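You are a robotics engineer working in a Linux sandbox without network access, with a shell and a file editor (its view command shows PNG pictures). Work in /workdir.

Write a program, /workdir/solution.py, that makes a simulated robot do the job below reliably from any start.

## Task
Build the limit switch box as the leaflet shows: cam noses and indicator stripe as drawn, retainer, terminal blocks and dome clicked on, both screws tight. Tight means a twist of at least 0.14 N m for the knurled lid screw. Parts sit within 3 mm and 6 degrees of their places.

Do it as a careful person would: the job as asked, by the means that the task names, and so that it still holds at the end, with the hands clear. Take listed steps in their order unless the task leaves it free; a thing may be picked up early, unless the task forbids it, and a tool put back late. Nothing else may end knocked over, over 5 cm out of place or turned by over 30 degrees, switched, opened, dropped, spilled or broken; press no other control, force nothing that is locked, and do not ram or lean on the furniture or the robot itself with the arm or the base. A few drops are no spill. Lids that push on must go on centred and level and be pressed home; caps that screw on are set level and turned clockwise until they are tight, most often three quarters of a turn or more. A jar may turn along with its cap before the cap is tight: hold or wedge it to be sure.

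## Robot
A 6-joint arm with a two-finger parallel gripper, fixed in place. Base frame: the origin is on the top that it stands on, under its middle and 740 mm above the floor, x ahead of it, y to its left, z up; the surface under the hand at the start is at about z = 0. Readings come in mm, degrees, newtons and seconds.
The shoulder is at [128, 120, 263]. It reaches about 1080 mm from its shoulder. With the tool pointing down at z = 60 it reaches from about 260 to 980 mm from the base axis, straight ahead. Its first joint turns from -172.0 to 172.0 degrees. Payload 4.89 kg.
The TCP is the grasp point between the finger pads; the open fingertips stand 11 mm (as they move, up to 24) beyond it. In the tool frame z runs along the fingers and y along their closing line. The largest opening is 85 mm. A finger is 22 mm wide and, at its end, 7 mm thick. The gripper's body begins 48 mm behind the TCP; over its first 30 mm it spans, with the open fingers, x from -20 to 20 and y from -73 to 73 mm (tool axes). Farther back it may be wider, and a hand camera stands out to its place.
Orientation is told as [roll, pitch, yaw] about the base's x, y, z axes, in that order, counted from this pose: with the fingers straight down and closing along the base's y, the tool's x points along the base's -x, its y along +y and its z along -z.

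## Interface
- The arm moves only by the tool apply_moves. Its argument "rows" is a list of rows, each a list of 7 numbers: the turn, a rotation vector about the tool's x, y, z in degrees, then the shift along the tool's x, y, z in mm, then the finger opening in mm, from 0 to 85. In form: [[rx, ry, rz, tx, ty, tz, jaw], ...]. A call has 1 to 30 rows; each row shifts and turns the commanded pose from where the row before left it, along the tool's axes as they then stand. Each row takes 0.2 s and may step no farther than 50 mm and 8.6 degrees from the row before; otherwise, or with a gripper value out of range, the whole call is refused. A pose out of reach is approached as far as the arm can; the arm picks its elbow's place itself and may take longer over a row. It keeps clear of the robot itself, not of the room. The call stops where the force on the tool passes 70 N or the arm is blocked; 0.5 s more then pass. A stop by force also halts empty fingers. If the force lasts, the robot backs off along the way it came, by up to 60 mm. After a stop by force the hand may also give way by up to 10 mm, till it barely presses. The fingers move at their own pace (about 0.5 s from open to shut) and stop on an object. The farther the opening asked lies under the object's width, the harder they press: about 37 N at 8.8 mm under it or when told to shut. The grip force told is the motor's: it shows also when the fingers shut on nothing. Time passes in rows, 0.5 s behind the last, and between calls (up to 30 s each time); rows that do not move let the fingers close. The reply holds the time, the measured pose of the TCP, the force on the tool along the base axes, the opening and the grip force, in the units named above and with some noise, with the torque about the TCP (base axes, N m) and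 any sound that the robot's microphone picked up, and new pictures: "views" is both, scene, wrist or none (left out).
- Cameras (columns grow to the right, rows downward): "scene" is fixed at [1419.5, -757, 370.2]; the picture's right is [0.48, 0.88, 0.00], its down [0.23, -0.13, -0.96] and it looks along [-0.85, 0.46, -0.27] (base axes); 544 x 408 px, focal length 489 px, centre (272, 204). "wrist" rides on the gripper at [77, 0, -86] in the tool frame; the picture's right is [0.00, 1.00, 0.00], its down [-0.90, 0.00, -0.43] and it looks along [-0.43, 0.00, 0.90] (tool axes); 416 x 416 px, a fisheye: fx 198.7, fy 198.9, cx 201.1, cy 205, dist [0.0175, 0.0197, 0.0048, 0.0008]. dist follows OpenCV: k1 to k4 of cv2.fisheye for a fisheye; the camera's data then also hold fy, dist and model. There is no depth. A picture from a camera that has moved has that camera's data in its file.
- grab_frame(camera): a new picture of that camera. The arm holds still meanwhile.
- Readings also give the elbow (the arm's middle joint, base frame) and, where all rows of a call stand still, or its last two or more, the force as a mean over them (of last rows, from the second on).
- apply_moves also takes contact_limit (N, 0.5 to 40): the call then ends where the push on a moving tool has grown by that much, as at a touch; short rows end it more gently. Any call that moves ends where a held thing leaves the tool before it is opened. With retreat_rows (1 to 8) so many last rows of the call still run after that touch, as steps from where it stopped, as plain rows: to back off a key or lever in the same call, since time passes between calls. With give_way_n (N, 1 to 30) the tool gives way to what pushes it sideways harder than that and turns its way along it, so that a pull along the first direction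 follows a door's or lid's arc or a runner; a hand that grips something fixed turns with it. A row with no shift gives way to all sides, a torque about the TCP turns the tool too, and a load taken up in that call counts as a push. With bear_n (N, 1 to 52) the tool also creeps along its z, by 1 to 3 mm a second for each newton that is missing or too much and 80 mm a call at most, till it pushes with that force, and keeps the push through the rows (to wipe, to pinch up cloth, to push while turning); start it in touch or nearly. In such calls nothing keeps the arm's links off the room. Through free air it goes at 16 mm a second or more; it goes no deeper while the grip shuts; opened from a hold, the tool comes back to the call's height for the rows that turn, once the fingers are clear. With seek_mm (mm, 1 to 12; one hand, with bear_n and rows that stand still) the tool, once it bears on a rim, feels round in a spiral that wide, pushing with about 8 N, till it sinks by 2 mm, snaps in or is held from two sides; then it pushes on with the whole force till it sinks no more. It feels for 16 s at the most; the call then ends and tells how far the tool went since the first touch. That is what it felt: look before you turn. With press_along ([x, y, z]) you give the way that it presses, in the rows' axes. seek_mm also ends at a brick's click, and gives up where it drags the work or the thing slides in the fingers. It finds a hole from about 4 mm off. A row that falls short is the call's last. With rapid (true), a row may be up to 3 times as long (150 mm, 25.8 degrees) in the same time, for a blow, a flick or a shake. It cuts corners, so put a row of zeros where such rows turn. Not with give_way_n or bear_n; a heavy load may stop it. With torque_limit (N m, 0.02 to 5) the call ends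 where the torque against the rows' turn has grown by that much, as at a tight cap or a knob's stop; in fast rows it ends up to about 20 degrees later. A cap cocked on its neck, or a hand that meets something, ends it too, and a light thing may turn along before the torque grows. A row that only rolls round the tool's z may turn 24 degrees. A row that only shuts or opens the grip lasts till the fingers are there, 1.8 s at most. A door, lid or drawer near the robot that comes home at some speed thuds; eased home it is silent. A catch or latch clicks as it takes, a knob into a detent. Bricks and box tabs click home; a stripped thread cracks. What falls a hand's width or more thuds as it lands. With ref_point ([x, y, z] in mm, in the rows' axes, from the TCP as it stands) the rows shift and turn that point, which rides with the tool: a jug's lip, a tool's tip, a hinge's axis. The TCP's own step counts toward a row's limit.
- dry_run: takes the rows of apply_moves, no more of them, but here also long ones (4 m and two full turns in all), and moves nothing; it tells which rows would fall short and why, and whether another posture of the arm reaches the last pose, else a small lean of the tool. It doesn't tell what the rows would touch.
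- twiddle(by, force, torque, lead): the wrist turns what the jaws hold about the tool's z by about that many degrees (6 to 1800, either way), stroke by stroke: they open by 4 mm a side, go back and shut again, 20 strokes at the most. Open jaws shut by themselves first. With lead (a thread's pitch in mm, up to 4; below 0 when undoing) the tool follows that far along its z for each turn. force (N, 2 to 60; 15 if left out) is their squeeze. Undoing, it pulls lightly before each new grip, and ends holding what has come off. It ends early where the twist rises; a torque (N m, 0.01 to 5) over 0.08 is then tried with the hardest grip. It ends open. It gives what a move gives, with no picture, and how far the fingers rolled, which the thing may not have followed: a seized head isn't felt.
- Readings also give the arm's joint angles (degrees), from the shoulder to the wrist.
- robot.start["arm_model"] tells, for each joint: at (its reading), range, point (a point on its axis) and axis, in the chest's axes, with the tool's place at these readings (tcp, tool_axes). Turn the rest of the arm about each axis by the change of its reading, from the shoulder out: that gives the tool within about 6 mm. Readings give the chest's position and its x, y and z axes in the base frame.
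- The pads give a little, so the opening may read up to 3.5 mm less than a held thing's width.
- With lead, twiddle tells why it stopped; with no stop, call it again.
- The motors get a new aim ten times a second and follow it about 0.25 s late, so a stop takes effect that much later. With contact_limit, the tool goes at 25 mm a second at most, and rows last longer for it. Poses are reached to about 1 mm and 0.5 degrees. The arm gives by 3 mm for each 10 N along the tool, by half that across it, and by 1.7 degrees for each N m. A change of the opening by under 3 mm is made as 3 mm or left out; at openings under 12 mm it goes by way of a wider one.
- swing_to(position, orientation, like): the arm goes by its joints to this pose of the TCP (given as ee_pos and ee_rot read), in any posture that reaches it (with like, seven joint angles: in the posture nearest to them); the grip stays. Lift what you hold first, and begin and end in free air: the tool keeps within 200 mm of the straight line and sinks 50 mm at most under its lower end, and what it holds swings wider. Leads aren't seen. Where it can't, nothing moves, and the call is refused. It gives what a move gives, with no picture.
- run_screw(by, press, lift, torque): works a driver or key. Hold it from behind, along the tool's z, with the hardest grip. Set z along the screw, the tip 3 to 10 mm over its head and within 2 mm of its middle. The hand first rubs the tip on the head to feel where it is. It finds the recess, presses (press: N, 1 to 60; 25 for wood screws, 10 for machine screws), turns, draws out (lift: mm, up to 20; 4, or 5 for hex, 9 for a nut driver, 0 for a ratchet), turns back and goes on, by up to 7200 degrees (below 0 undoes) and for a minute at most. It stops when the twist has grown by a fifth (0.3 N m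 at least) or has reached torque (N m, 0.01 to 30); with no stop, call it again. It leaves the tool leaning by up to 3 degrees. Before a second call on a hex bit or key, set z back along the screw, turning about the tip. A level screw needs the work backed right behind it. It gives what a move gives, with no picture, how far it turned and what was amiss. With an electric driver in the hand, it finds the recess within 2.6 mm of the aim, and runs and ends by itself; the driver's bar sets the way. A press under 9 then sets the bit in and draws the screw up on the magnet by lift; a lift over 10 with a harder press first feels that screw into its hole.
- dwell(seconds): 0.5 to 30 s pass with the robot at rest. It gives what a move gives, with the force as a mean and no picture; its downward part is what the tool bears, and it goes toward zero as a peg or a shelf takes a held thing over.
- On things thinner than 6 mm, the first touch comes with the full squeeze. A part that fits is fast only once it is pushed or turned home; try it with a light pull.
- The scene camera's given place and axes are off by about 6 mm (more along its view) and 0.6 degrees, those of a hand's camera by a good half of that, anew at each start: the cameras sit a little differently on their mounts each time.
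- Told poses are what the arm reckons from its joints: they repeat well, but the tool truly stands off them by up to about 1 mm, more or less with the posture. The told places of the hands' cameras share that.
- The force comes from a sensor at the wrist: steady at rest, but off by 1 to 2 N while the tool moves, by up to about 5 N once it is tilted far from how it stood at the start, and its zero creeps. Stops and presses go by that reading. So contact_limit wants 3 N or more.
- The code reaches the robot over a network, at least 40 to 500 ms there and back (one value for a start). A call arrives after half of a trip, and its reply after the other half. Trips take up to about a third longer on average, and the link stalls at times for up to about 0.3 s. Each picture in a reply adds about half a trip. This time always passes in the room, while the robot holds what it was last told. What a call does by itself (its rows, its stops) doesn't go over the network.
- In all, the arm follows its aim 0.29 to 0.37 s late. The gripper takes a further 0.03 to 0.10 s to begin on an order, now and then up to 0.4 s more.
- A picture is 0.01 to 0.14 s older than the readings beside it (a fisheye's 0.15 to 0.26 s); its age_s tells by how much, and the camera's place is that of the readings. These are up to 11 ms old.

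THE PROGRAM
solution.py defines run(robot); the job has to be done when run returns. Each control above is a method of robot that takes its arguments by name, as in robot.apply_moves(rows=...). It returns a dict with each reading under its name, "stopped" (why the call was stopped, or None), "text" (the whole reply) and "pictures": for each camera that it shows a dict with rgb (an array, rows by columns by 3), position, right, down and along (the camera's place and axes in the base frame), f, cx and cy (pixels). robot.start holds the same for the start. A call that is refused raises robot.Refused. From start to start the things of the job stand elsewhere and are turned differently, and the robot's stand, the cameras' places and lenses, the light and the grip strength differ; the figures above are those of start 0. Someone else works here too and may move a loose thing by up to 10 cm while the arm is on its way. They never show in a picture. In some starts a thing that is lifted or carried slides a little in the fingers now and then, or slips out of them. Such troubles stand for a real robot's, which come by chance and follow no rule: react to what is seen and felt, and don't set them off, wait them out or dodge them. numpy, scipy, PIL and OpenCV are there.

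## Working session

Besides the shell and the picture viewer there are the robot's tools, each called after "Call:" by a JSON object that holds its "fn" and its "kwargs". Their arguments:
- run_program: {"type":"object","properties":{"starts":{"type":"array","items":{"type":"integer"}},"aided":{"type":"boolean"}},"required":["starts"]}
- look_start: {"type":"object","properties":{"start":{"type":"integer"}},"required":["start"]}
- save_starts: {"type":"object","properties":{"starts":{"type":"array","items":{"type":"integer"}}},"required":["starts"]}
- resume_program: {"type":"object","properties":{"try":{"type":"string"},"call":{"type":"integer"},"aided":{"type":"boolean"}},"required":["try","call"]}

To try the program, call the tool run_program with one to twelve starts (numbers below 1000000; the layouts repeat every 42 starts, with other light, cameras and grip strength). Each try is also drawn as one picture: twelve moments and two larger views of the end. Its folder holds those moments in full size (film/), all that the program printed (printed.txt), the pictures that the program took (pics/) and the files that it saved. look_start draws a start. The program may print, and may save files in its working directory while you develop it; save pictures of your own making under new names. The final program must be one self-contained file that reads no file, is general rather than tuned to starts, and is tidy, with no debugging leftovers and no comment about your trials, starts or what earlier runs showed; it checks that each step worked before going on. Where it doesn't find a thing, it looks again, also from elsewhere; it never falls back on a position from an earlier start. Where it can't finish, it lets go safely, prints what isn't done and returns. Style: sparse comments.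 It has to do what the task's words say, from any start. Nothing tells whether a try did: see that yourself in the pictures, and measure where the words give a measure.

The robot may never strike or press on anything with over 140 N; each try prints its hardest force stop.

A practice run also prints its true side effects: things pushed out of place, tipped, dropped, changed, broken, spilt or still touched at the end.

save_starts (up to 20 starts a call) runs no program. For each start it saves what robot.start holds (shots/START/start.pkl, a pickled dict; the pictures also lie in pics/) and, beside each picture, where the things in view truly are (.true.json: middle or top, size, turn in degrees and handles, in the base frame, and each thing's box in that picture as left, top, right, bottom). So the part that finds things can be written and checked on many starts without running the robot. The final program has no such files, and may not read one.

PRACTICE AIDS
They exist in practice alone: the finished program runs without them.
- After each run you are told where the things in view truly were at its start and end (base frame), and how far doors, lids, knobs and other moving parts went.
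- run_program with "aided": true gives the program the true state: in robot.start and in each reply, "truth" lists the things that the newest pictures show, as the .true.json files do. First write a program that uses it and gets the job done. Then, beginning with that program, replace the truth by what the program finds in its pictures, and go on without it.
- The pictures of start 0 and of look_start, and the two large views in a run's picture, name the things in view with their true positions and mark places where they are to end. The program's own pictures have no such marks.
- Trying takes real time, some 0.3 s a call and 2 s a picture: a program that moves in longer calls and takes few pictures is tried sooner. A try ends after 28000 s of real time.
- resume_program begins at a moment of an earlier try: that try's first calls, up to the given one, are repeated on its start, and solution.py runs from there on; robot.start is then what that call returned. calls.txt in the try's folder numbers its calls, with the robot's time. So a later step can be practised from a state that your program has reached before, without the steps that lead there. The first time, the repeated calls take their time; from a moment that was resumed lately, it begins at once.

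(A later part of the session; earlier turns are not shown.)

```bash
cd /workdir && cat src/45_bench.py src/25_reach.py
```

```text
# ---------------------------------------------------------------- the bench

class Stuck(Exception):
    """The job can't go on."""


class OutOfReach(Stuck):
    """The arm finds no free way to a part."""


class Mishap(Exception):
    """A step went wrong in a way that a fresh attempt may mend."""


@dataclasses.dataclass(eq=False)
class Thing:
    """Something on the table; its kind is None until it has been seen from close by."""
    shape: Shape
    pose: np.ndarray
    kind: Kind = None
    colour: np.ndarray = None
    fixed: bool = False
    score: float = 0.0
    views: tuple = ()

    @property
    def middle(self):
        return carry(self.pose, self.shape.middle)

    @property
    def corners(self):
        return carry(self.pose, self.shape.points)

    @property
    def is_large(self):
        return self.fixed or self.kind in (LID, SHAFT)

    def beside(self, other):
        return np.linalg.norm((self.middle - other.middle)[:2])


def places_within(pose, length, width, step=25):
    """Places on the table, within the arm's reach, that fill a rectangle about the pose."""
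    x, y = np.meshgrid(np.arange(-length / 2, length / 2 + 1, step), np.arange(-width / 2, width / 2 + 1, step))
    places = carry(pose, np.c_[x.ravel(), y.ravel(), np.full(x.size, 6.0)])
    return places[(np.linalg.norm((places - SHOULDER)[:, :2], axis=1) < 1090) & (places[:, 0] > -50)]


class Bench:
    """What is known of the things on the table, and the ways to look at them."""

    def __init__(self, arm):
        self.arm = arm
        self.things, self.blanks, self.unsettled, self.failed = [], [], [], []
        self.leaflet = self.box = self.stand = self.tint = self.latest = self.places = None

    def solids(self, *without):
        return [(thing.shape, thing.pose) for thing in self.things if thing not in without]

    def large_solids(self, *without):
        large = [thing for thing in self.things if thing.is_large and thing not in without]
        return [(LEAFLET, self.leaflet), *((thing.shape, thing.pose) for thing in large)]

    def screens(self, thing):
        """The known things that may hide this one."""
        near = [other for other in self.things if other.kind and not other.fixed and other.beside(thing) < 70]
        return self.large_solids(thing, *near) + [(other.shape, other.pose) for other in near if other is not thing]

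    def room(self, *without):
        plate = [(FIXTURE_PLATE, self.box.pose)] if self.box else []
        bearing = bearing_of(self.box.middle) if self.box else 0.0
        return Room(self.solids(*without) + plate, self.leaflet, bearing, self.failed)

    def look(self):
        self.latest = self.arm.look()
        return self.latest

    def view_from(self, tool, room):
        """A picture from this pose with open fingers, or None where no way leads there."""
        path = room.route(self.arm.aim, tool, hand_points(85)) if room.arm_fits(tool[None])[0] else None
        if path is None:
            return None
        self.arm.jaw = 85.0
        return self.look() if self.arm.reach(*path) else None

    def shows(self, tool, places, solids):
        eye = (tool @ CAMERA)[:3, 3]
        shown = self.latest.would_show(tool, places)
        for shape, pose in [(ROBOT_BODY, np.eye(4)), *solids]:
            shown &= ~shape.hides(carry(inv(pose), places), carry(inv(pose), eye))
        return shown

    def look_around(self):
        """Finds the leaflet without swinging the base far, since the upper arm might strike it."""
        ahead = posture(self.arm.aim[None])[1][0]
        aside = ahead - 25 if ahead > -8 else ahead + 20
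        views = []
        for first, reach, height, turns in ((ahead, 520, 490, (0, 120, -120)), (aside, 480, 560, (-60, 60, 160)),
                                            (ahead, 360, 600, (60, -60, -160))):
            position = around_base(first + np.degrees(np.arcsin(WRIST_SIDE / reach)), reach, height)
            self.arm.move(raised(self.arm.aim, max(0, 400 - self.arm.aim[2, 3])))
            for turn in turns:
                self.arm.reach(*sweep(self.arm.aim, pointing_down(position, first + turn))[3::3])
                views.append(self.look())
            self.tint = table_tint(views)
            self.leaflet, score = find_leaflet(views, self.tint)
            if score > 0.55:
                break
        if score < 0.3:
            raise Stuck("the leaflet was not found")
        return views

    def edge_past_leaflet(self):
        """Where the arm can only get in front of the leaflet by passing close to its corner, does so slowly."""
        bearing = bearing_of(carry(self.leaflet, (0, 150, 0)))
        front = pointing_down(around_base(bearing, 450, 520), bearing)
        if not self.room().route(self.arm.aim, front, hand_points(85)):
            note('edging past')  #dev
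            self.arm.reach(*sweep(self.arm.aim, front)[3::3], speed=70)
            self.locate_leaflet()

    def locate_leaflet(self):
        """Looks afresh at where the leaflet stands."""
        room, views = self.room(), []
        for x, turn in ((-40, 0), (120, 90), (60, 180), (60, -90)):
            if len(views) < 2:
                tool = pointing_down(carry(self.leaflet, (x, 80, 350)), yaw_of(self.leaflet) + turn)
                views += filter(None, [self.view_from(tool, room)])
        if views:
            pose = refine(LEAFLET, self.leaflet, views, ON_TABLE, reaches=(6, 5, 3, 2, 2))
            fit = pose, match_score(LEAFLET, pose, views)
            note('leaflet', len(views), round(fit[1], 2), (inv(self.leaflet) @ pose)[:3, 3], round(yaw_of(inv(self.leaflet) @ pose), 1))  #dev
            if fit[1] < 0.5:
                fit = max(fit, find_leaflet(views, self.tint), key=lambda fit: fit[1])
            self.leaflet = fit[0]

    def survey(self, places, earlier=(), height=315):
        """Takes pictures until these places have been seen well from two sides."""
        room, solids = self.room(), self.large_solids()

        def worth(tool):
            return self.shows(tool, places, solids) * np.minimum(1.4 * sight((tool @ CAMERA)[:3, 3], places), 0.5)

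        stands = places.mean(0) + shift_grid(420, 84)
        stands = [spot for spot in stands if np.linalg.norm(places - spot, axis=1).min() < 150]
        tools = np.array([pointing_down((*spot[:2], height), bearing_of(spot) + turn)
                          for spot in stands for turn in (-110, -20, 70)])
        tools = tools[room.arm_fits(tools) & (room.clearance(tools, hand_points(85), room.roomy) > 15)]
        gains = np.array([worth(tool) for tool in tools]).reshape(len(tools), len(places))
        need = np.maximum(1 - sum(worth(view.tool) for view in earlier), np.zeros(len(places)))
        views = list(earlier)
        while len(tools) and len(views) < len(earlier) + 12:
            gain = np.minimum(gains, need).sum(1)
            if gain.max() < 3:
                break
            best = (gain / (1500 + np.linalg.norm(tools[:, :3, 3] - self.arm.aim[:3, 3], axis=1))).argmax()
            view = self.view_from(tools[best], room)
            if view:
                views.append(view)
                need = np.maximum(need - gains[best], 0)
            gains[np.linalg.norm(tools[:, :3, 3] - tools[best, :3, 3], axis=1) < 1] = 0
        return views

    def find_large(self, views, shapes):
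        """The best place for each of these shapes among the large pale patches, where it fits well."""
        rated, room = [], self.room()
        for patch in pale_patches(views, self.tint, self.large_solids()):
            near = [max(views, key=lambda view: sight(view.eye, patch[:3, 3])
                        * self.shows(view.tool, patch[None, :3, 3], self.large_solids())[0])]
            for turn in (-20, 70, -110, 160):
                if len(near) < 2:
                    tool = pointing_down(patch[:3, 3] + 190 * EZ, bearing_of(patch[:3, 3]) + turn)
                    near += filter(None, [self.view_from(tool, room)])
            guesses = [patch @ flat(yaw=yaw) for yaw in (0, -5, 5, 180, 175, 185)]
            fits = {shape: locate(shape, [guess @ frame(-shape.middle * [1, 1, 0]) for guess in guesses], near[-1:], 22,
                                  [(LEAFLET, self.leaflet)]) for shape in (HOUSING, LOADED_STAND, LID.shape)}
            note('large', patch[:2, 3], len(near), [round(float(fit[1]), 2) for fit in fits.values()])  #dev
            for shape in shapes:
                rival = max(score for other, (_, score) in fits.items() if other is not shape)
                rated.append((fits[shape][1] - 0.5 * rival, shape, fits[shape][0]))
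        found = {}
        for shape in shapes:
            options = [(rating, pose) for rating, other, pose in rated if other is shape and rating > 0.17]
            if shape is LOADED_STAND:
                options = [option for option in options if apart(option[1], found.get(HOUSING, option[1]))[0] < 330]
            if options:
                found[shape] = max(options, key=lambda option: option[0])[1]
        return found

    def find_fixtures(self, views):
        """Finds the housing and the stand with the shaft in it; returns all pictures taken so far."""
        for length, width, height in ((600, 350, 315), (1100, 700, 380), (1400, 1000, 330)):
            views = self.survey(places_within(self.leaflet @ flat(y=-width / 2), length, width), views, height)
            self.leaflet = refine(LEAFLET, self.leaflet, views, ON_TABLE, reaches=(5, 3, 2))
            found = self.find_large(views, (HOUSING, LOADED_STAND, LID.shape))
            if HOUSING in found and LOADED_STAND in found:
                self.box, self.stand = Thing(HOUSING, found[HOUSING]), Thing(STAND, found[LOADED_STAND])
                self.box.fixed = self.stand.fixed = True
                shaft = Thing(SHAFT.shape, self.stand.pose @ SHAFT_IN_STAND, SHAFT, score=0.5)
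                self.things += [self.box, self.stand, shaft]
                if LID.shape in found and apart(found[LID.shape], self.box.pose)[0] > 60:
                    self.things.append(Thing(LID.shape, found[LID.shape], LID, score=0.5))
                return views
        raise Stuck("the housing or the shaft's stand was not found")

    def calibrate(self):
        """Looks at the housing from all round, for its exact place and the camera's seat."""
        room, views = self.room(), []
        middle = self.box.pose[:3, 3]
        for yaw, lean in ((-135, 0), (-45, 0), (45, 0), (135, 0), (70, -22), (-20, 25), (-110, -22)):
            lowest = pointing_down(middle + 100 * EZ, bearing_of(middle) - 15 + yaw, lean) @ frame((-35, 0, 0))
            tools = np.array([raised(lowest, height) for height in (0, 20, 45, 75)])
            tools = tools[room.arm_fits(tools) & (room.clearance(tools, hand_points(85), room.roomy) > 12)]
            views += filter(None, [self.view_from(tool, room) for tool in tools[:1]])
        if len(views) < 4:
            raise Stuck("the housing can't be seen from enough sides")
        pose = calibrate(HOUSING, self.box.pose, views)
        if match_score(HOUSING, pose, views) < 0.45:
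            raise Stuck("the housing doesn't look as it should")
        self.box.pose = flat(*pose[:3, 3], yaw_of(pose))

    def update_large(self, views):
        """Corrects the places of the large things, now that the camera's seat is known."""
        self.leaflet = refine(LEAFLET, self.leaflet, views, ON_TABLE, reaches=(5, 3, 2))
        for thing in self.things:
            if thing is self.stand or thing.kind in (LID, SHAFT):
                near = sorted(views, key=lambda view: -sight(view.eye, thing.middle))[:4]
                before = thing.pose  #dev
                if thing.kind is SHAFT:
                    thing.pose = self.stand.pose @ SHAFT_IN_STAND
                else:
                    thing.pose = refine(thing.shape, thing.pose, near, ON_TABLE, self.large_solids(thing), (4, 3, 2, 2))
                note('update', thing.pose[:3, 3], (thing.pose - before)[:3, 3])  #dev

    def drift(self, screens):
        """How the box has seemingly moved in the latest picture, through the arm's errors in this posture."""
        target = next((thing for thing in self.things if thing.fixed and thing.kind is LID), self.box)
        screens = screens + self.large_solids(target)
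        pose = refine(target.shape, target.pose, [self.latest], np.array([0.7, 0.7, 0.5, 0, 0, 0.2]), screens, (2, 1.5))
        score = match_score(target.shape, pose, [self.latest], screens)
        note('drift', round(score, 2), pose[:3, 3] - target.pose[:3, 3], round(yaw_of(pose @ inv(target.pose)), 2))  #dev
        return pose @ inv(target.pose) if score > 0.45 and apart(pose, target.pose)[0] < 2 else np.eye(4)

    def mark_places(self):
        """Places amid the things, which are sure to be on the table."""
        outline = hull([thing.middle[:2] for thing in self.things]).astype(np.float32)
        places = places_within(self.box.pose, 1100, 700, 15) * [1, 1, 0]
        self.places = places[[cv2.pointPolygonTest(outline, place[:2].tolist(), False) > 0 for place in places]]

    def take_stock(self, views, around=None):
        """Brings the list of loose things up to date where the pictures show the table well, or just around a thing."""
        if not any(thing.kind is LID for thing in self.things):
            for pose in self.find_large(views, [LID.shape]).values():
                self.things.append(Thing(LID.shape, pose, LID, score=0.5))
        masked = self.large_solids(around) + ([(around.shape, around.pose)] if around else [])
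        spots, seen = small_spots(views, self.tint, masked)
        new = []
        for outline, colour in spots:
            middle = (outline.min(0) + outline.max(0)) / 2
            if (np.abs(carry(inv(self.box.pose), (*middle, 0))) < (600, 400, 50)).all() and middle[0] > -60:
                new.append(Thing(Shape().prism(outline - middle, 0, 24, 0), flat(*middle), colour=colour))
        old = [thing for thing in self.things if not thing.is_large and thing is not around]
        if around:
            new = [thing for thing in new if thing.beside(around) < 80]
            old = [thing for thing in old if thing.beside(around) < 95]
        for thing in old:
            same = [spot for spot in new if spot.beside(thing) < 12]
            cell = (thing.middle[:2] - GROUND[0, 0, :2]) / GROUND_CELL
            if same and (thing.kind or around):
                new.remove(same[0])
            elif same or sample(seen.astype(np.float32), cell[None])[0] > 0.3 and not around:
                self.things.remove(thing)
        self.things += new

    def look_closely(self, thing, count=2):
        """Pictures of a thing from close by and from different sides."""
        room, solids, target = self.room(), self.large_solids(thing), thing.middle
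        corners = thing.corners
        corners = np.vstack([target, corners[corners[:, :2].argmin(0)], corners[corners[:, :2].argmax(0)]])
        corners[:, 2] = target[2] + 3
        options = list(itertools.product(range(0, 360, 20), (-30, -15, 0, 15, 30, 45), (67, 100, 150, 220)))
        tools = np.array([pointing_down(target, yaw, lean) @ frame((-55, 0, -back)) for yaw, lean, back in options])
        costs = np.array([0.7 * abs(lean + 12) + 0.5 * back for _, lean, back in options])
        free = room.arm_fits(tools) & (room.clearance(tools, hand_points(85), room.roomy, room.UNSEEN_HEIGHT) > 8)
        tools, costs, views = tools[free], costs[free], []
        costs += 150 * np.array([1 - self.shows(tool, corners, solids).mean() for tool in tools])
        sights = unit((tools @ CAMERA)[:, :3, 3] - target)
        for _ in range(count + 6):
            if len(views) == count or not np.isfinite(costs).any():
                break
            best = (costs + 0.05 * np.abs(posture(tools)[2] - posture(self.arm.aim[None])[2])).argmin()
            view = self.view_from(tools[best], room)
            spread = np.degrees(np.arccos(np.minimum(sights @ sights[best], 1)))
            costs += np.where(spread < 5, np.inf, 2.5 * np.maximum(40 - spread, 0))
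            views += [view] if view else []
        return views

    def examine(self, thing, wanted):
        """Works out what a thing is and how it lies; returns the pictures, or nothing where no part fits them."""
        views = self.look_closely(thing)
        if not views:
            raise OutOfReach(f"the {wanted.name} can't be reached")
        screens, place = self.large_solids(thing), np.r_[thing.middle[:2], self.box.pose[2, 3]]
        fits = {}
        if thing.kind:
            if thing.score:
                fits[thing.kind] = locate(thing.shape, [thing.pose], views, 10, screens, NEAR_TABLE)
            radius = 36 if thing.kind is SCREW else 22
            kinds = [] if fits and fits[thing.kind][1] > 0.42 else [thing.kind]
        else:
            radius = np.ptp(thing.shape.points[:, :2], axis=0).max() * 0.4 + 4
            kinds = [kind for kind in SMALL_KINDS if kind is wanted or kind.mismatch(thing.colour) < 2.5]
        for kind in kinds:
            fit = best_lie(kind, place, radius, views, screens)
            fits[kind] = max(fit, fits.get(kind, fit), key=lambda fit: fit[1])
        ratings = {kind: score - 0.04 * max(0, kind.mismatch(colour_of(kind.shape, pose, views)) - 3)
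                   for kind, (pose, score) in fits.items()}
        kind = max(ratings, key=ratings.get)
        note('examine', thing.middle, {k.name[:8]: (round(fits[k][1], 2), round(r, 2)) for k, r in ratings.items()})  #dev
        if ratings[kind] < (0.28 if self.misses(thing) and kind is wanted else 0.33):
            return None
        thing.kind, thing.shape, thing.views, (thing.pose, thing.score) = kind, kind.shape, views, fits[kind]
        self.take_stock(views, around=thing)
        return views

    def search(self, place, size=300):
        self.take_stock(self.survey(places_within(frame(place * [1, 1, 0]), size, size), height=280))

    def misses(self, thing):
        """How often a close look at this place has shown no part."""
        return sum(np.linalg.norm((thing.middle - place)[:2]) < 20 for place in self.blanks)

    def find(self, kind):
        """A loose part of this kind, freshly seen from close by."""
        def doubt(thing):
            misses = self.misses(thing)
            if thing.kind:
                return 3 * misses
            length = max(cv2.minAreaRect(thing.shape.points[:, :2].astype(np.float32))[1])
            hidden = carry(inv(self.leaflet), thing.middle)[1] > 90
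            oversize = abs(length - 6 - np.ptp(kind.shape.points, axis=0).max())
            return 0.1 + kind.mismatch(thing.colour) + oversize / 15 + 3 * (misses + hidden)

        while self.unsettled:
            self.search(self.unsettled.pop())
        searches = [(1080, 680, 315), (1400, 1000, 360), (1100, 750, 240)]
        for _ in range(14):
            thing = min((t for t in self.things if not t.fixed and t.kind in (None, kind)), key=doubt, default=None)
            if searches and (thing is None or doubt(thing) > 13 - 3 * len(searches)):
                length, width, height = searches.pop(0)
                self.take_stock(self.survey(places_within(self.box.pose, length, width), height=height))
            elif thing is None:
                break
            elif not self.examine(thing, kind):
                self.blanks.append(thing.middle)
                self.things.remove(thing)
                self.search(thing.middle)
            elif thing.kind is kind:
                return thing
        raise OutOfReach(f"the {kind.name} was not found")


# ---------------------------------------------------------------- reach and free space

SHOULDER = np.array([60.0, 0.0, 263.0])
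UPPER_ARM, FOREARM, WRIST_SIDE, WRIST_LINK, HAND_LENGTH = 425.0, 392.0, 134.0, 100.0, 242.0
MAST, MAST_BEARING = np.array([-67.0, -170.0]), -107.0
LINK_RADII = np.repeat([60, 50, 56, 44, 54, 44], [2, 10, 5, 10, 3, 16])


def posture(tools):
    """For a stack of tool poses: which are in reach, the first and last joint's angles, and points in the links."""
    pointing = tools[:, :3, 2]
    wrist = tools[:, :3, 3] - HAND_LENGTH * pointing - SHOULDER
    radius = np.hypot(wrist[:, 0], wrist[:, 1])
    first = np.arctan2(wrist[:, 1], wrist[:, 0]) - np.arcsin(np.minimum(WRIST_SIDE / radius, 1))
    ahead = np.c_[np.cos(first), np.sin(first), 0 * first]
    side = np.cross(EZ, ahead)
    link = unit(np.cross(pointing, side))
    bend = wrist - WRIST_LINK * link
    out, up = (bend * ahead).sum(1), bend[:, 2]
    span = np.hypot(out, up)
    cosine = (span ** 2 + UPPER_ARM ** 2 - FOREARM ** 2) / (2 * span * UPPER_ARM)
    rise = np.arctan2(up, out) + np.arccos(np.clip(cosine, -1, 1))
    elbow = UPPER_ARM * (np.cos(rise)[:, None] * ahead + np.sin(rise)[:, None] * EZ)
    across = tools[:, :3, 0]
    last = np.degrees(np.arctan2((np.cross(across, link) * pointing).sum(1), -(link * across).sum(1)))
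    inner = bend - 127 * side
    runs = [(130 * side, 158 * side, 2), (0.1 * elbow + 138 * side, 0.94 * elbow + 138 * side, 10),
            (elbow + 150 * side, elbow + 27 * side, 5), (elbow + 7 * side, inner + 0.1 * (inner - elbow), 13),
            (inner - 30 * side, bend, 6), (bend - 45 * link, wrist - 20 * link, 5),
            (wrist - 45 * pointing, wrist + 70 * pointing, 5)]
    links = np.concatenate([np.linspace(a, b, n, axis=1) for a, b, n in runs], axis=1) + SHOULDER
    in_reach = (span < 812) & (span > 157) & (radius > 190) & (np.abs(last) < 168)
    in_reach &= (np.linalg.norm(links[..., :2] - MAST, axis=2) > LINK_RADII + 48).all(1)
    in_reach &= np.degrees(first) > MAST_BEARING
    return in_reach, np.degrees(first), last, links


def pointing_down(position, yaw=0.0, lean=0.0):
    """A tool pose; a positive lean, about the closing line, lifts the camera's side."""
    return flat(*position, yaw) @ spin(EY, lean) @ DOWN


def bearing_of(point):
    return np.degrees(np.arctan2(point[1] - SHOULDER[1], point[0] - SHOULDER[0]))


def around_base(bearing, radius, z):
    angle = np.radians(bearing)
    return np.array([SHOULDER[0] + radius * np.cos(angle), SHOULDER[1] + radius * np.sin(angle), z])


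def sweep(start, goal):
    """Poses, a third of a row apart, that swing round the base and keep the last joint within its range."""
    ends = []
    for tool, _, first, last in zip((start, goal), *posture(np.array([start, goal]))[:3]):
        wrist = tool[:3, 3] - HAND_LENGTH * tool[:3, 2]
        swing = unit(np.cross(tool[:3, 2], EZ)) * tilt_of(tool @ DOWN)
        twist = first - last + wrap(yaw_of(frame(turn=-swing) @ tool @ DOWN) - first + last)
        ends.append([bearing_of(wrist), np.linalg.norm((wrist - SHOULDER)[:2]), tool[2, 3], twist, *swing])

    def between(n):
        values = np.linspace(*ends, n + 1)
        tools = np.tile(np.eye(4), (n + 1, 1, 1))
        turn = Rotation.from_rotvec(values[:, 4:], degrees=True) * Rotation.from_rotvec(values[:, 3:4] * EZ, True)
        tools[:, :3, :3] = turn.as_matrix() @ DOWN[:3, :3]
        tools[:, :3, 3] = around_base(*values[:, :3].T).T + HAND_LENGTH * tools[:, :3, 2] * [1, 1, 0]
        return tools

    rough = between(6)
    rows = 6 * np.max([apart(a, b) for a, b in zip(rough, rough[1:])] / np.array([47, 8.1]))
    return between(3 * max(1, int(np.ceil(rows))))


def board_gap(leaflet, points):
    """How far the points are from the leaflet's board."""
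    local = carry(inv(leaflet @ BOARD), points) - [0, BOARD_SIZE[1] / 2, -2.5]
    return np.linalg.norm(np.maximum(np.abs(local) - [*BOARD_SIZE / 2, 2.5], 0), axis=-1)


ROBOT_BODY = (Shape().prism(rect(280, 356, x=13, y=-41), 68, 100, 0).prism(circle(80, 60), 100, 330, 0)
              .prism(circle(120), 0, 68, 0))


class Room:
    """Heights of all that stands on the table, widened by margins for the fingers, for travel and for the links."""
    CELL, CORNER, SIZE = 2.0, np.array([-400.0, -1250.0]), (1250, 850)
    UNSEEN_HEIGHT = 45.0

    def __init__(self, things, leaflet, bearing, failed):
        self.leaflet, self.failed = leaflet, failed
        self.hub = pointing_down(around_base(bearing, 560, 330), bearing)
        heights = self.paint([(ROBOT_BODY, np.eye(4)), *things])
        self.wide = np.kron(widened(widened(heights, 3)[2::5, 2::5], 4), np.ones((5, 5), np.float32))
        heights = np.maximum(heights, widened(self.paint([(LEAFLET_BULK, leaflet)]), 2))
        self.tight = widened(heights, 1)
        self.roomy = widened(self.tight, 4)

    def paint(self, things):
        heights = np.zeros(self.SIZE, np.float32)
        pieces = [carry(pose, corners) for shape, pose in things for corners in shape.corners]
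        for piece in sorted(pieces, key=lambda corners: corners[:, 2].max()):
            outline = np.round(hull((piece[:, :2] - self.CORNER) / self.CELL) * 16).astype(np.int32)
            cv2.fillConvexPoly(heights, outline, float(piece[:, 2].max() + 1), shift=4)
        return heights

    def height(self, layer, points):
        cells = np.round((points[..., :2] - self.CORNER) / self.CELL).astype(int)
        return layer[np.clip(cells[..., 1], 0, self.SIZE[0] - 1), np.clip(cells[..., 0], 0, self.SIZE[1] - 1)]

    def distances(self, level):
        """A layer that tells how far each place is from anything that reaches this height."""
        return cv2.distanceTransform((self.tight < level).astype(np.uint8), cv2.DIST_L2, 5) * self.CELL

    def clearance(self, tools, points, layer, floor=0.0):
        """How high the lowest of these tool-frame points stays over the things, for each tool pose."""
        world = points @ tools[:, :3, :3].transpose(0, 2, 1) + tools[:, None, :3, 3]
        return (world[..., 2] - np.maximum(self.height(layer, world), floor)).min(1)

    def arm_fits(self, tools, reserve=1.0):
        """Which poses the arm can take; the reserve is for those that are chosen ahead and may yet shift a little."""
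        in_reach, _, last, links = posture(tools)
        over = links[..., 2] - self.height(self.wide, links) - LINK_RADII
        return (in_reach & (np.abs(last) < 168 - 4 * reserve) & (over[:, 5:] > 6 + 3 * reserve).all(1)
                & (board_gap(self.leaflet, links) > LINK_RADII + 12 + 12 * reserve).all(1))

    def is_untried(self, tool):
        """Whether this pose of the hand is unlike those in which something has gone wrong."""
        return all(np.greater(apart(tool, other), (25, 14)).any() for other in self.failed)

    def route(self, start, goal, points):
        """Poses that lead up from the start, across and down to the goal; None where there is no free way."""
        lowest = max(start[2, 3], goal[2, 3])
        for height in (lowest, *np.arange(lowest + 15, max(460, lowest + 100), 20)):
            up, down = self.climb(start, height), self.climb(goal, height)
            if up and down:
                corners = up + down[::-1]
                legs = [sweep(a, b) for a, b in zip(corners, corners[1:])]
                tools = np.concatenate(legs)
                if (self.arm_fits(tools[1:], 0).all()
                        and self.clearance(tools, points, self.roomy, self.UNSEEN_HEIGHT).min() > 8):
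                    return [up[0], *(tool for leg in legs for tool in leg[3::3]), goal]
        return None

    def climb(self, tool, height):
        """Straight up as far as the arm reaches, then up and toward the middle of its reach."""
        straight = np.array([raised(tool, rise) for rise in np.linspace(0, height - tool[2, 3], 12)])
        in_reach = posture(straight)[0]
        if in_reach[1:].all():
            return [straight[-1]]
        inward = around_base(bearing_of(tool[:3, 3]), 560, tool[2, 3]) - tool[:3, 3]
        pulled = np.array([frame(inward * share) @ straight[-1] for share in np.linspace(0.05, 1, 20)])
        fits = self.arm_fits(pulled)
        return [straight[np.argmin(in_reach[1:])], pulled[fits.argmax()]] if fits.any() else None
```

```bash
cd /workdir && cat src/30_arm.py src/60_handling.py src/55_leaflet.py
```

```text
# ---------------------------------------------------------------- the arm

STILL = [0.0] * 6
TIGHT_TWIST, THREAD_PITCH = 0.21, 0.8


class Arm:
    """Keeps track of the commanded pose and turns poses into rows."""

    def __init__(self, robot):
        self.robot = robot
        self.mount, self.camera_offsets, self.clicked = np.eye(4), [], False
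        self.read(robot.start)
        self.aim, self.doubt, self.jaw = self.pose.copy(), 0.3, 85.0

    def read(self, reply):
        self.reply = reply
        self.pose = placed(DOWN, reply["ee_pos"])
        self.pose[:3, :3] = Rotation.from_euler("xyz", reply["ee_rot"], degrees=True).as_matrix() @ DOWN[:3, :3]
        self.opening = reply["opening"]
        self.stopped = reply["stopped"] or any(words in reply["text"] for words in ("out of reach", "leant on"))
        self.force = np.array(reply.get("mean force", reply["contact_force"]))
        self.clicked |= any(sound in reply["text"].partition("heard:")[2] for sound in ("snap", "click"))
        return reply

    def rows(self, path, speed):
        rows, at = [], self.aim
        for goal in path:
            distance, angle = apart(at, goal)
            turn = turn_of(inv(at) @ goal)
            n = int(np.ceil(max(distance / (0.2 * speed), angle / 8.5) - 1e-4))
            shift = (goal[:3, 3] - at[:3, 3]) / max(n, 1)
            for _ in range(n):
                rows.append([*(turn / n), *(shift @ at[:3, :3])])
                at = placed(at @ frame(turn=turn / n), at[:3, 3] + shift)
        return rows

    def send(self, rows, **options):
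        return self.read(self.robot.apply_moves(rows=[[*map(float, row), self.jaw] for row in rows], **options))

    def move(self, *path, speed=248, settle=0, **options):
        """Follows the poses; tells whether it got to the last one."""
        rows = self.rows(path, speed) + [STILL] * settle
        turning = any(apart(self.aim, goal)[1] > 0.5 for goal in path)
        for first in range(0, len(rows), 30):
            self.send(rows[first:first + 30], **options)
            if self.stopped:
                self.lose_aim(turning)
                return False
        self.aim = path[-1].copy()
        if settle and not options:
            self.learn_aim()
        return True

    def lose_aim(self, turned=True):
        self.aim, self.doubt = placed(self.pose if turned else self.aim, self.pose[:3, 3]), 1.0

    def learn_aim(self):
        """At rest in free air, the measured pose tells where the commanded one lies."""
        distance, angle = apart(self.aim, self.pose)
        if distance > 1.6 or angle > 0.9:
            self.aim, self.doubt = self.pose.copy(), 0.4
        else:
            gain = self.doubt ** 2 / (self.doubt ** 2 + 0.4 ** 2)
            self.aim[:3, 3] += gain * (self.pose[:3, 3] - self.aim[:3, 3])
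            self.doubt = max(0.15, self.doubt * np.sqrt(1 - gain))

    def reach(self, *path, speed=248):
        """Like move, but comes to rest at the last pose and corrects what is left over."""
        arrived = self.move(*path, speed=speed, settle=3)
        distance, angle = apart(self.pose, path[-1])
        if arrived and (distance > 1.6 or angle > 0.9):
            arrived = self.move(path[-1], speed=speed, settle=3)
        return arrived

    def grip(self, opening):
        self.jaw = float(np.clip(opening, 0, 85))
        self.send([STILL] * 3)

    def twiddle(self, angle):
        """Turns what is between the fingers clockwise; tells whether it ended by getting tight."""
        reply = self.read(self.robot.twiddle(by=angle, force=15, torque=TIGHT_TWIST, lead=THREAD_PITCH))
        self.lose_aim()
        self.jaw = self.opening
        return "rose to the torque" in reply["text"]

    def look(self):
        picture = self.robot.grab_frame(camera="wrist")["pictures"]["wrist"]
        told = frame(picture["position"])
        axes = np.column_stack([picture[key] for key in ("right", "down", "along")])
        told[:3, :3] = Rotation.from_matrix(axes).as_matrix()
        # The told camera and tool poses differ by a steady shift; the camera's is the later reading.
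        tool = told @ inv(CAMERA)
        self.camera_offsets.append(tool[:3, 3] - self.pose[:3, 3])
        tool[:3, 3] -= np.median(self.camera_offsets[-25:], axis=0)
        return View(picture, tool, self.opening, self.mount)


# ---------------------------------------------------------------- taking and putting down

class Handler:
    """Takes things, watches them in the fingers and sets them down."""

    def __init__(self, arm, bench):
        self.arm, self.bench = arm, bench
        self.load = self.held = self.doubted = None
        self.width = self.lean = 0.0
        self.leaflet_home, self.leaflet_trail = None, [(0, 0, 0)]

    def travel(self, goal, room):
        points = hand_points(round(self.width if self.load else self.arm.jaw))
        if self.load:
            skin = self.load.shape.skin[::7]
            if self.load.kind is SHAFT:
                skin = np.vstack([skin, skin - 30 * EZ])
            points = np.vstack([points, carry(self.held, skin)])
        path = room.route(self.arm.aim, goal, points)
        if path is None:
            raise OutOfReach("the arm finds no free way")
        arrived = self.arm.reach(*path)
        self.check_grip()
        if not arrived:
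            self.bench.failed.append(raised(goal, -35))
            raise Mishap("the arm was stopped on its way")

    def lift(self, height):
        self.arm.reach(raised(self.arm.aim, height), speed=120)
        self.check_grip()

    def touch_down(self, goal, speed=20, limit=5):
        """Moves gently toward the goal; tells how far over it the hand has stopped."""
        self.arm.move(goal, speed=speed, contact_limit=limit)
        self.check_grip()
        return self.arm.pose[2, 3] - goal[2, 3]

    def check_grip(self):
        """The opening tells when the part has left the fingers or has sunk to where it is narrower."""
        arm, thing = self.arm, self.load
        if not thing or arm.opening > self.width - 1.5:
            return
        if arm.opening < max(3, arm.jaw + 1):
            self.load = None
            self.bench.unsettled.append(arm.pose[:3, 3])
            self.bench.things += [thing] * (thing.kind is SHAFT)
            raise Mishap(f"the {thing.kind.name} has left the fingers")
        self.width, pose = arm.opening, arm.pose @ self.held
        sunk = next((depth for depth in range(40) if self.width + 1.5 > np.ptp(
            between_pads(thing.kind, raised(pose, -depth), arm.pose, finger_tip(self.width)))), 0)
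        self.held = inv(arm.pose) @ raised(pose, -sunk - 2)
        raise Mishap(f"the {thing.kind.name} has sunk in the fingers")

    def confirm(self, thing):
        """From over the part: the motion that takes its known pose to where it truly lies."""
        view, screens = self.bench.look(), self.bench.screens(thing)
        seen, score = locate(thing.shape, [thing.pose], [view], 5, screens)
        note('pre', round(score, 2), round(thing.score, 2), seen[:3, 3] - thing.pose[:3, 3])  #dev
        if score > 0.5 * thing.score and apart(seen, thing.pose)[0] < 2.5:
            seen = refine(thing.shape, thing.pose, [view, *thing.views], NEAR_TABLE, screens)
            turns = thing.kind.period or tilt_of(seen) > 10
            return seen @ inv(thing.pose) if turns else frame(seen[:3, 3] - thing.pose[:3, 3])
        if self.doubted is not None and apart(self.doubted, thing.pose)[0] < 1.5:
            return np.eye(4)
        self.doubted = thing.pose
        sketch(view, [(thing.shape, thing.pose)])  #dev
        raise Mishap(f"the {thing.kind.name} is not where it was")

    def take(self, thing, grasp):
        """Closes the fingers on a part; tells whether it sits squarely between them."""
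        arm, bench = self.arm, self.bench
        arm.jaw = float(grasp.opening)
        self.travel(raised(grasp.tool, 40), bench.room())
        shift = self.confirm(thing)
        tool = shift @ grasp.tool
        tool[2, 3] = grasp.tool[2, 3] + np.clip(tool[2, 3] - grasp.tool[2, 3], -0.5, 1)
        arm.reach(raised(tool, 28))
        if not arm.move(tool, speed=25, contact_limit=6, settle=2) and arm.pose[2, 3] > tool[2, 3] + 1.5:
            self.lift(40)
            bench.unsettled.append(thing.middle)
            bench.failed.append(tool)
            raise Mishap(f"the fingers met something beside the {thing.kind.name}")
        arm.grip(grasp.width - thing.kind.squeeze)
        note('closed', round(grasp.width, 1), arm.opening, arm.reply['grasp_force'])  #dev
        if not max(2, grasp.width - 5) < arm.opening < grasp.opening - 2:
            self.let_go(grasp.opening, 40)
            bench.failed.append(tool)
            raise Mishap(f"the fingers did not close on the {thing.kind.name}")
        self.load, self.width, self.lean = thing, arm.opening, grasp.lean
        self.held = inv(arm.pose) @ shift @ grasp.part
        self.held[1, 3] = grasp.held[1, 3]
        bench.things.remove(thing)
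        return arm.opening < grasp.width + 2

    def best_hold(self, view, axes, spread, turns=(0,), swings=(0,), shifts=(0,), **options):
        """The part's likeliest place in the fingers, sought about the hand's axes, and how much it explains."""
        shape, expected = self.load.shape, view.tool @ self.held
        pivot = carry(expected, self.load.kind.core.mean(0))
        guesses = [nudged(expected, np.r_[0, 0, 0, axes @ (0, swing, turn)], pivot)
                   for turn in turns for swing in swings]
        guesses = scan(shape, guesses, [view], np.outer(shifts, axes[:, 0]), keep=5)
        fits = [refine(shape, pose, [view], np.array(spread), axes=axes, **options) for pose in guesses]
        lengths = np.array([np.ptp(view.project(carry(pose, shape.points))[:, 1]) for pose in (expected, *fits)])
        ratings = np.array([match_score(shape, pose, [view]) - 0.25 for pose in fits]) * lengths[1:] / lengths[0]
        change = inv(view.tool) @ fits[ratings.argmax()]  #dev
        note('hold', len(shifts), round(ratings.max() + .25, 2), change[:3, 3] - self.held[:3, 3], turn_of(change @ inv(self.held)))  #dev
        sketch(view, [(shape, fits[ratings.argmax()])])  #dev
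        return inv(view.tool) @ fits[ratings.argmax()], ratings.max()

    def measure_load(self):
        """Just after closing, the part's height is known, so one picture tells its place in the fingers."""
        view = self.bench.look()
        turns = np.arange(-9, 9.1, 1.5) if self.load.kind is SCREW else (0,)
        self.held, _ = self.best_hold(view, (view.tool @ spin(EY, -self.lean))[:3, :3], (0.6, 0.3, 0.1, 0.1, 0.1, 2),
                                      turns, screens=self.bench.screens(self.load))

    def has_slid(self):
        """Whether the latest picture shows the part plainly better at another place in the fingers."""
        view, kind = self.bench.latest, self.load.kind
        axes, turns = view.tool[:3, :3], np.arange(-8, 8.1, 2) if kind is SCREW else (0,)
        self.held, rating = self.best_hold(view, axes, (0.15, 0.3, 0.05, 0.1, 0.1, 1), turns, reaches=(2, 1.5))
        swings = range(-24, 25, 3) if kind in (SCREW, LID) else (0,)
        held, better = self.best_hold(view, axes, (1, 0.3, 0.1, 0.1, 1, 2), (0,), swings, np.arange(-10, 10.1, 0.7))
        moved = np.linalg.norm(carry(held, kind.shape.points) - carry(self.held, kind.shape.points), axis=1).max()
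        if moved > 1.5 and better > rating + 0.1:
            self.held = held
            return True
        return False

    def let_go(self, opening, height):
        self.load = None
        self.arm.grip(opening)
        self.lift(height)

    def set_down(self, tool):
        """Stands the part on the table with the hand at this pose."""
        thing = self.load
        self.travel(raised(tool, 32), self.bench.room())
        if self.touch_down(raised(tool, -3), 25, 4) > 14:
            self.bench.failed.append(tool)
            self.lift(35)
            self.bench.unsettled.append(tool[:3, 3])
            raise Mishap("something lies where a part was to be put down")
        thing.pose, thing.score, thing.views = self.arm.pose @ self.held, 0.0, ()
        self.bench.things.append(thing)
        self.let_go(self.width + 10, 45)

    def put_aside(self, lean, suits=lambda pose: True):
        """Sets the part down at a free place, if possible in a pose that suits what comes next."""
        kind, bench = self.load.kind, self.bench
        spots = free_spots(kind, self.arm.aim, self.held, lean, round(self.width) + 10, bench.room(), bench.places)
        tools = list(itertools.islice(spots, 150))
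        for tool in itertools.chain((tool for tool in tools if suits(tool @ self.held)), tools):
            with contextlib.suppress(OutOfReach):
                return self.set_down(tool)
        raise Stuck(f"there is no free place for the {kind.name}")

    def bear(self, force, rows, **options):
        """Pushes straight down with this force."""
        self.arm.send(rows, bear_n=force, press_along=(-self.arm.pose[2, :3]).tolist(), **options)
        self.arm.lose_aim()
        self.check_grip()

    def drag_clear(self, thing):
        """Draws a part that can't be gripped where it lies into the open."""
        arm, bench = self.arm, self.bench
        vague = [other for other in bench.things if other.colour is not None and not other.kind]
        plan = (dragging(thing.kind, thing.pose, bench.room(thing))
                or dragging(thing.kind, thing.pose, bench.room(thing, *vague)))
        if not plan:
            raise OutOfReach(f"the {thing.kind.name} can't be reached")
        start, shift = plan
        note('drag', shift)  #dev
        arm.jaw = 0.0
        self.travel(raised(start, 40), bench.room())
        self.touch_down(raised(start, -3), 25, 4)
        self.bear(5, [STILL] * 2 + arm.rows([frame(shift) @ arm.aim], 15))
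        self.lift(40)
        bench.things.remove(thing)
        bench.unsettled.append(thing.middle)

    def slide_leaflet(self, way):
        """Takes the leaflet by its upper edge and moves it through these offsets."""
        arm, bench = self.arm, self.bench
        for _ in range(3):
            with contextlib.suppress(Mishap):
                bench.locate_leaflet()
                poses = np.array([bench.leaflet, *(slid(self.leaflet_home, *offset) for offset in way)])
                grip = min(LEAFLET_GRIP, LEAFLET_GRIP @ flat(yaw=180),
                           key=lambda grip: np.abs(posture(poses @ grip)[2]).max())
                start, *tools = poses @ grip
                arm.jaw = 50.0
                self.travel(start @ frame((0, 0, -50)), bench.room())
                held = arm.move(start, speed=25, contact_limit=6)
                if held:
                    arm.grip(0)
                    held = 1 < arm.opening < 12
                if held:
                    note('leaflet held', arm.opening, arm.force)  #dev
                    arm.move(raised(start, 3), speed=25)
                    held = arm.move(*(raised(tool, 3) for tool in tools), speed=25, contact_limit=15)
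                    arm.move(placed(arm.aim, [*arm.aim[:2, 3], start[2, 3]]), speed=25, settle=2)
                    bench.leaflet = flat(*(arm.pose @ inv(grip))[:2, 3], 0, yaw_of(arm.pose @ inv(grip)))
                arm.grip(50)
                arm.reach(arm.aim @ frame((0, 0, -55)), speed=100)
                if held:
                    return bench.locate_leaflet()
        raise Stuck("the leaflet could not be moved")

    def make_way(self, margin=26):
        """Moves the leaflet aside if the upper arm would strike it; tells whether it did."""
        way = leaflet_way(self.leaflet_home, self.leaflet_trail[-1], self.bench.box.pose, self.bench.things, margin)
        note('way', way)  #dev
        if way:
            self.slide_leaflet(way)
            self.leaflet_trail += way
        return bool(way)

    def put_leaflet_back(self):
        trail = self.leaflet_trail[1:]
        if trail:
            self.slide_leaflet([*trail[-2::-1], np.divide(trail[0], 3)])
            del self.leaflet_trail[1:]


# ---------------------------------------------------------------- making way for the arm

LEAFLET_GRIP = BOARD @ frame((0, BOARD_SIZE[1] - 3, -2.5), (90, 0, 0))
LEAFLET_STEPS = sorted(itertools.product((20, 0, -20), (0, 20, -20), (0, 5, -5)), key=np.count_nonzero)


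def slid(home, along, back, yaw):
    """The leaflet's pose after sliding along the table's edge, back toward it, and about its near rear corner."""
    return home @ flat(along - 210, back + 190, 0, yaw) @ flat(210, -190)


def foot_gap(leaflet, points):
    """How far the nearest of these points is from the ground that the leaflet covers."""
    return (np.abs(carry(inv(leaflet), points)[:, :2] - (0, 95)) - (210, 95)).max(1).min()


def upper_arm_places(target):
    """Where the upper arm would be for the many ways in which the hand can come to a target."""
    options = itertools.product(range(0, 360, 30), (-30, -15, 0, 15, 30, 45))
    in_reach, _, _, links = posture(np.array([pointing_down(target, yaw, lean) for yaw, lean in options]))
    return links[in_reach, :17]


def leaflet_way(home, offset, box, things, margin):
    """Offsets that take the leaflet to where the arm can get at all things; none if it is best left where it is."""
    leaflet = slid(home, *offset)
    # An unknown spot that touches the leaflet is its shadow, and one behind it lies off the table.
    things = [thing for thing in things if thing.fixed or thing.kind
              or foot_gap(leaflet, thing.corners) > 10 and carry(inv(leaflet), thing.middle)[1] < 230]
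    targets = [thing.middle * [1, 1, 0] + 30 * EZ for thing in things] + [around_base(-80, 500, 300)]
    arms = [links for links in map(upper_arm_places, targets) if len(links)]
    obstacles = [thing.corners for thing in things] + [ROBOT_BODY.skin[::40]]

    def gaps(offset):
        leaflet = slid(home, *offset)
        return np.array([foot_gap(leaflet, points) for points in obstacles])

    def hindrance(offset):
        shares = [(board_gap(slid(home, *offset), links) > LINK_RADII[:17] + margin).all(1).mean() for links in arms]
        return np.maximum(0.6 - np.array(shares), 0).sum()

    def cost(offset):
        _, back, yaw = offset
        crowding = np.maximum(np.minimum(before, 50) - gaps(offset), 0).sum()
        corner = np.linalg.norm((carry(slid(home, *offset) @ BOARD, (-210, 305, 0)) - SHOULDER)[:2])
        return 400 * hindrance(offset) + crowding + 0.5 * back + 2.5 * yaw + 0.3 * abs(corner - 340)

    def free(start, goal):
        # The table ends close behind the leaflet, along the box's length.
        retreat = np.diff([carry(inv(box) @ pose, (0, 90, 0))[1] for pose in (home, slid(home, *goal))])
        return (min(goal) >= 0 and np.less_equal(goal, (260, 40, 20)).all() and retreat < 58
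                and all((gaps(at) > np.minimum(before, 14) - 4).all() for at in np.linspace(start, goal, 4)[1:]))

    now, before = hindrance(offset), gaps(offset)
    if now < 0.25:
        return []
    ways, reached = {offset: []}, [offset]
    for start in reached:
        for goal in (tuple(np.add(start, step).tolist()) for step in LEAFLET_STEPS):
            if goal not in ways and free(start, goal):
                ways[goal] = ways[start] + [goal]
                reached.append(goal)
    return next((ways[goal] for goal in sorted(ways, key=cost) if hindrance(goal) < now - 0.2), [])
```

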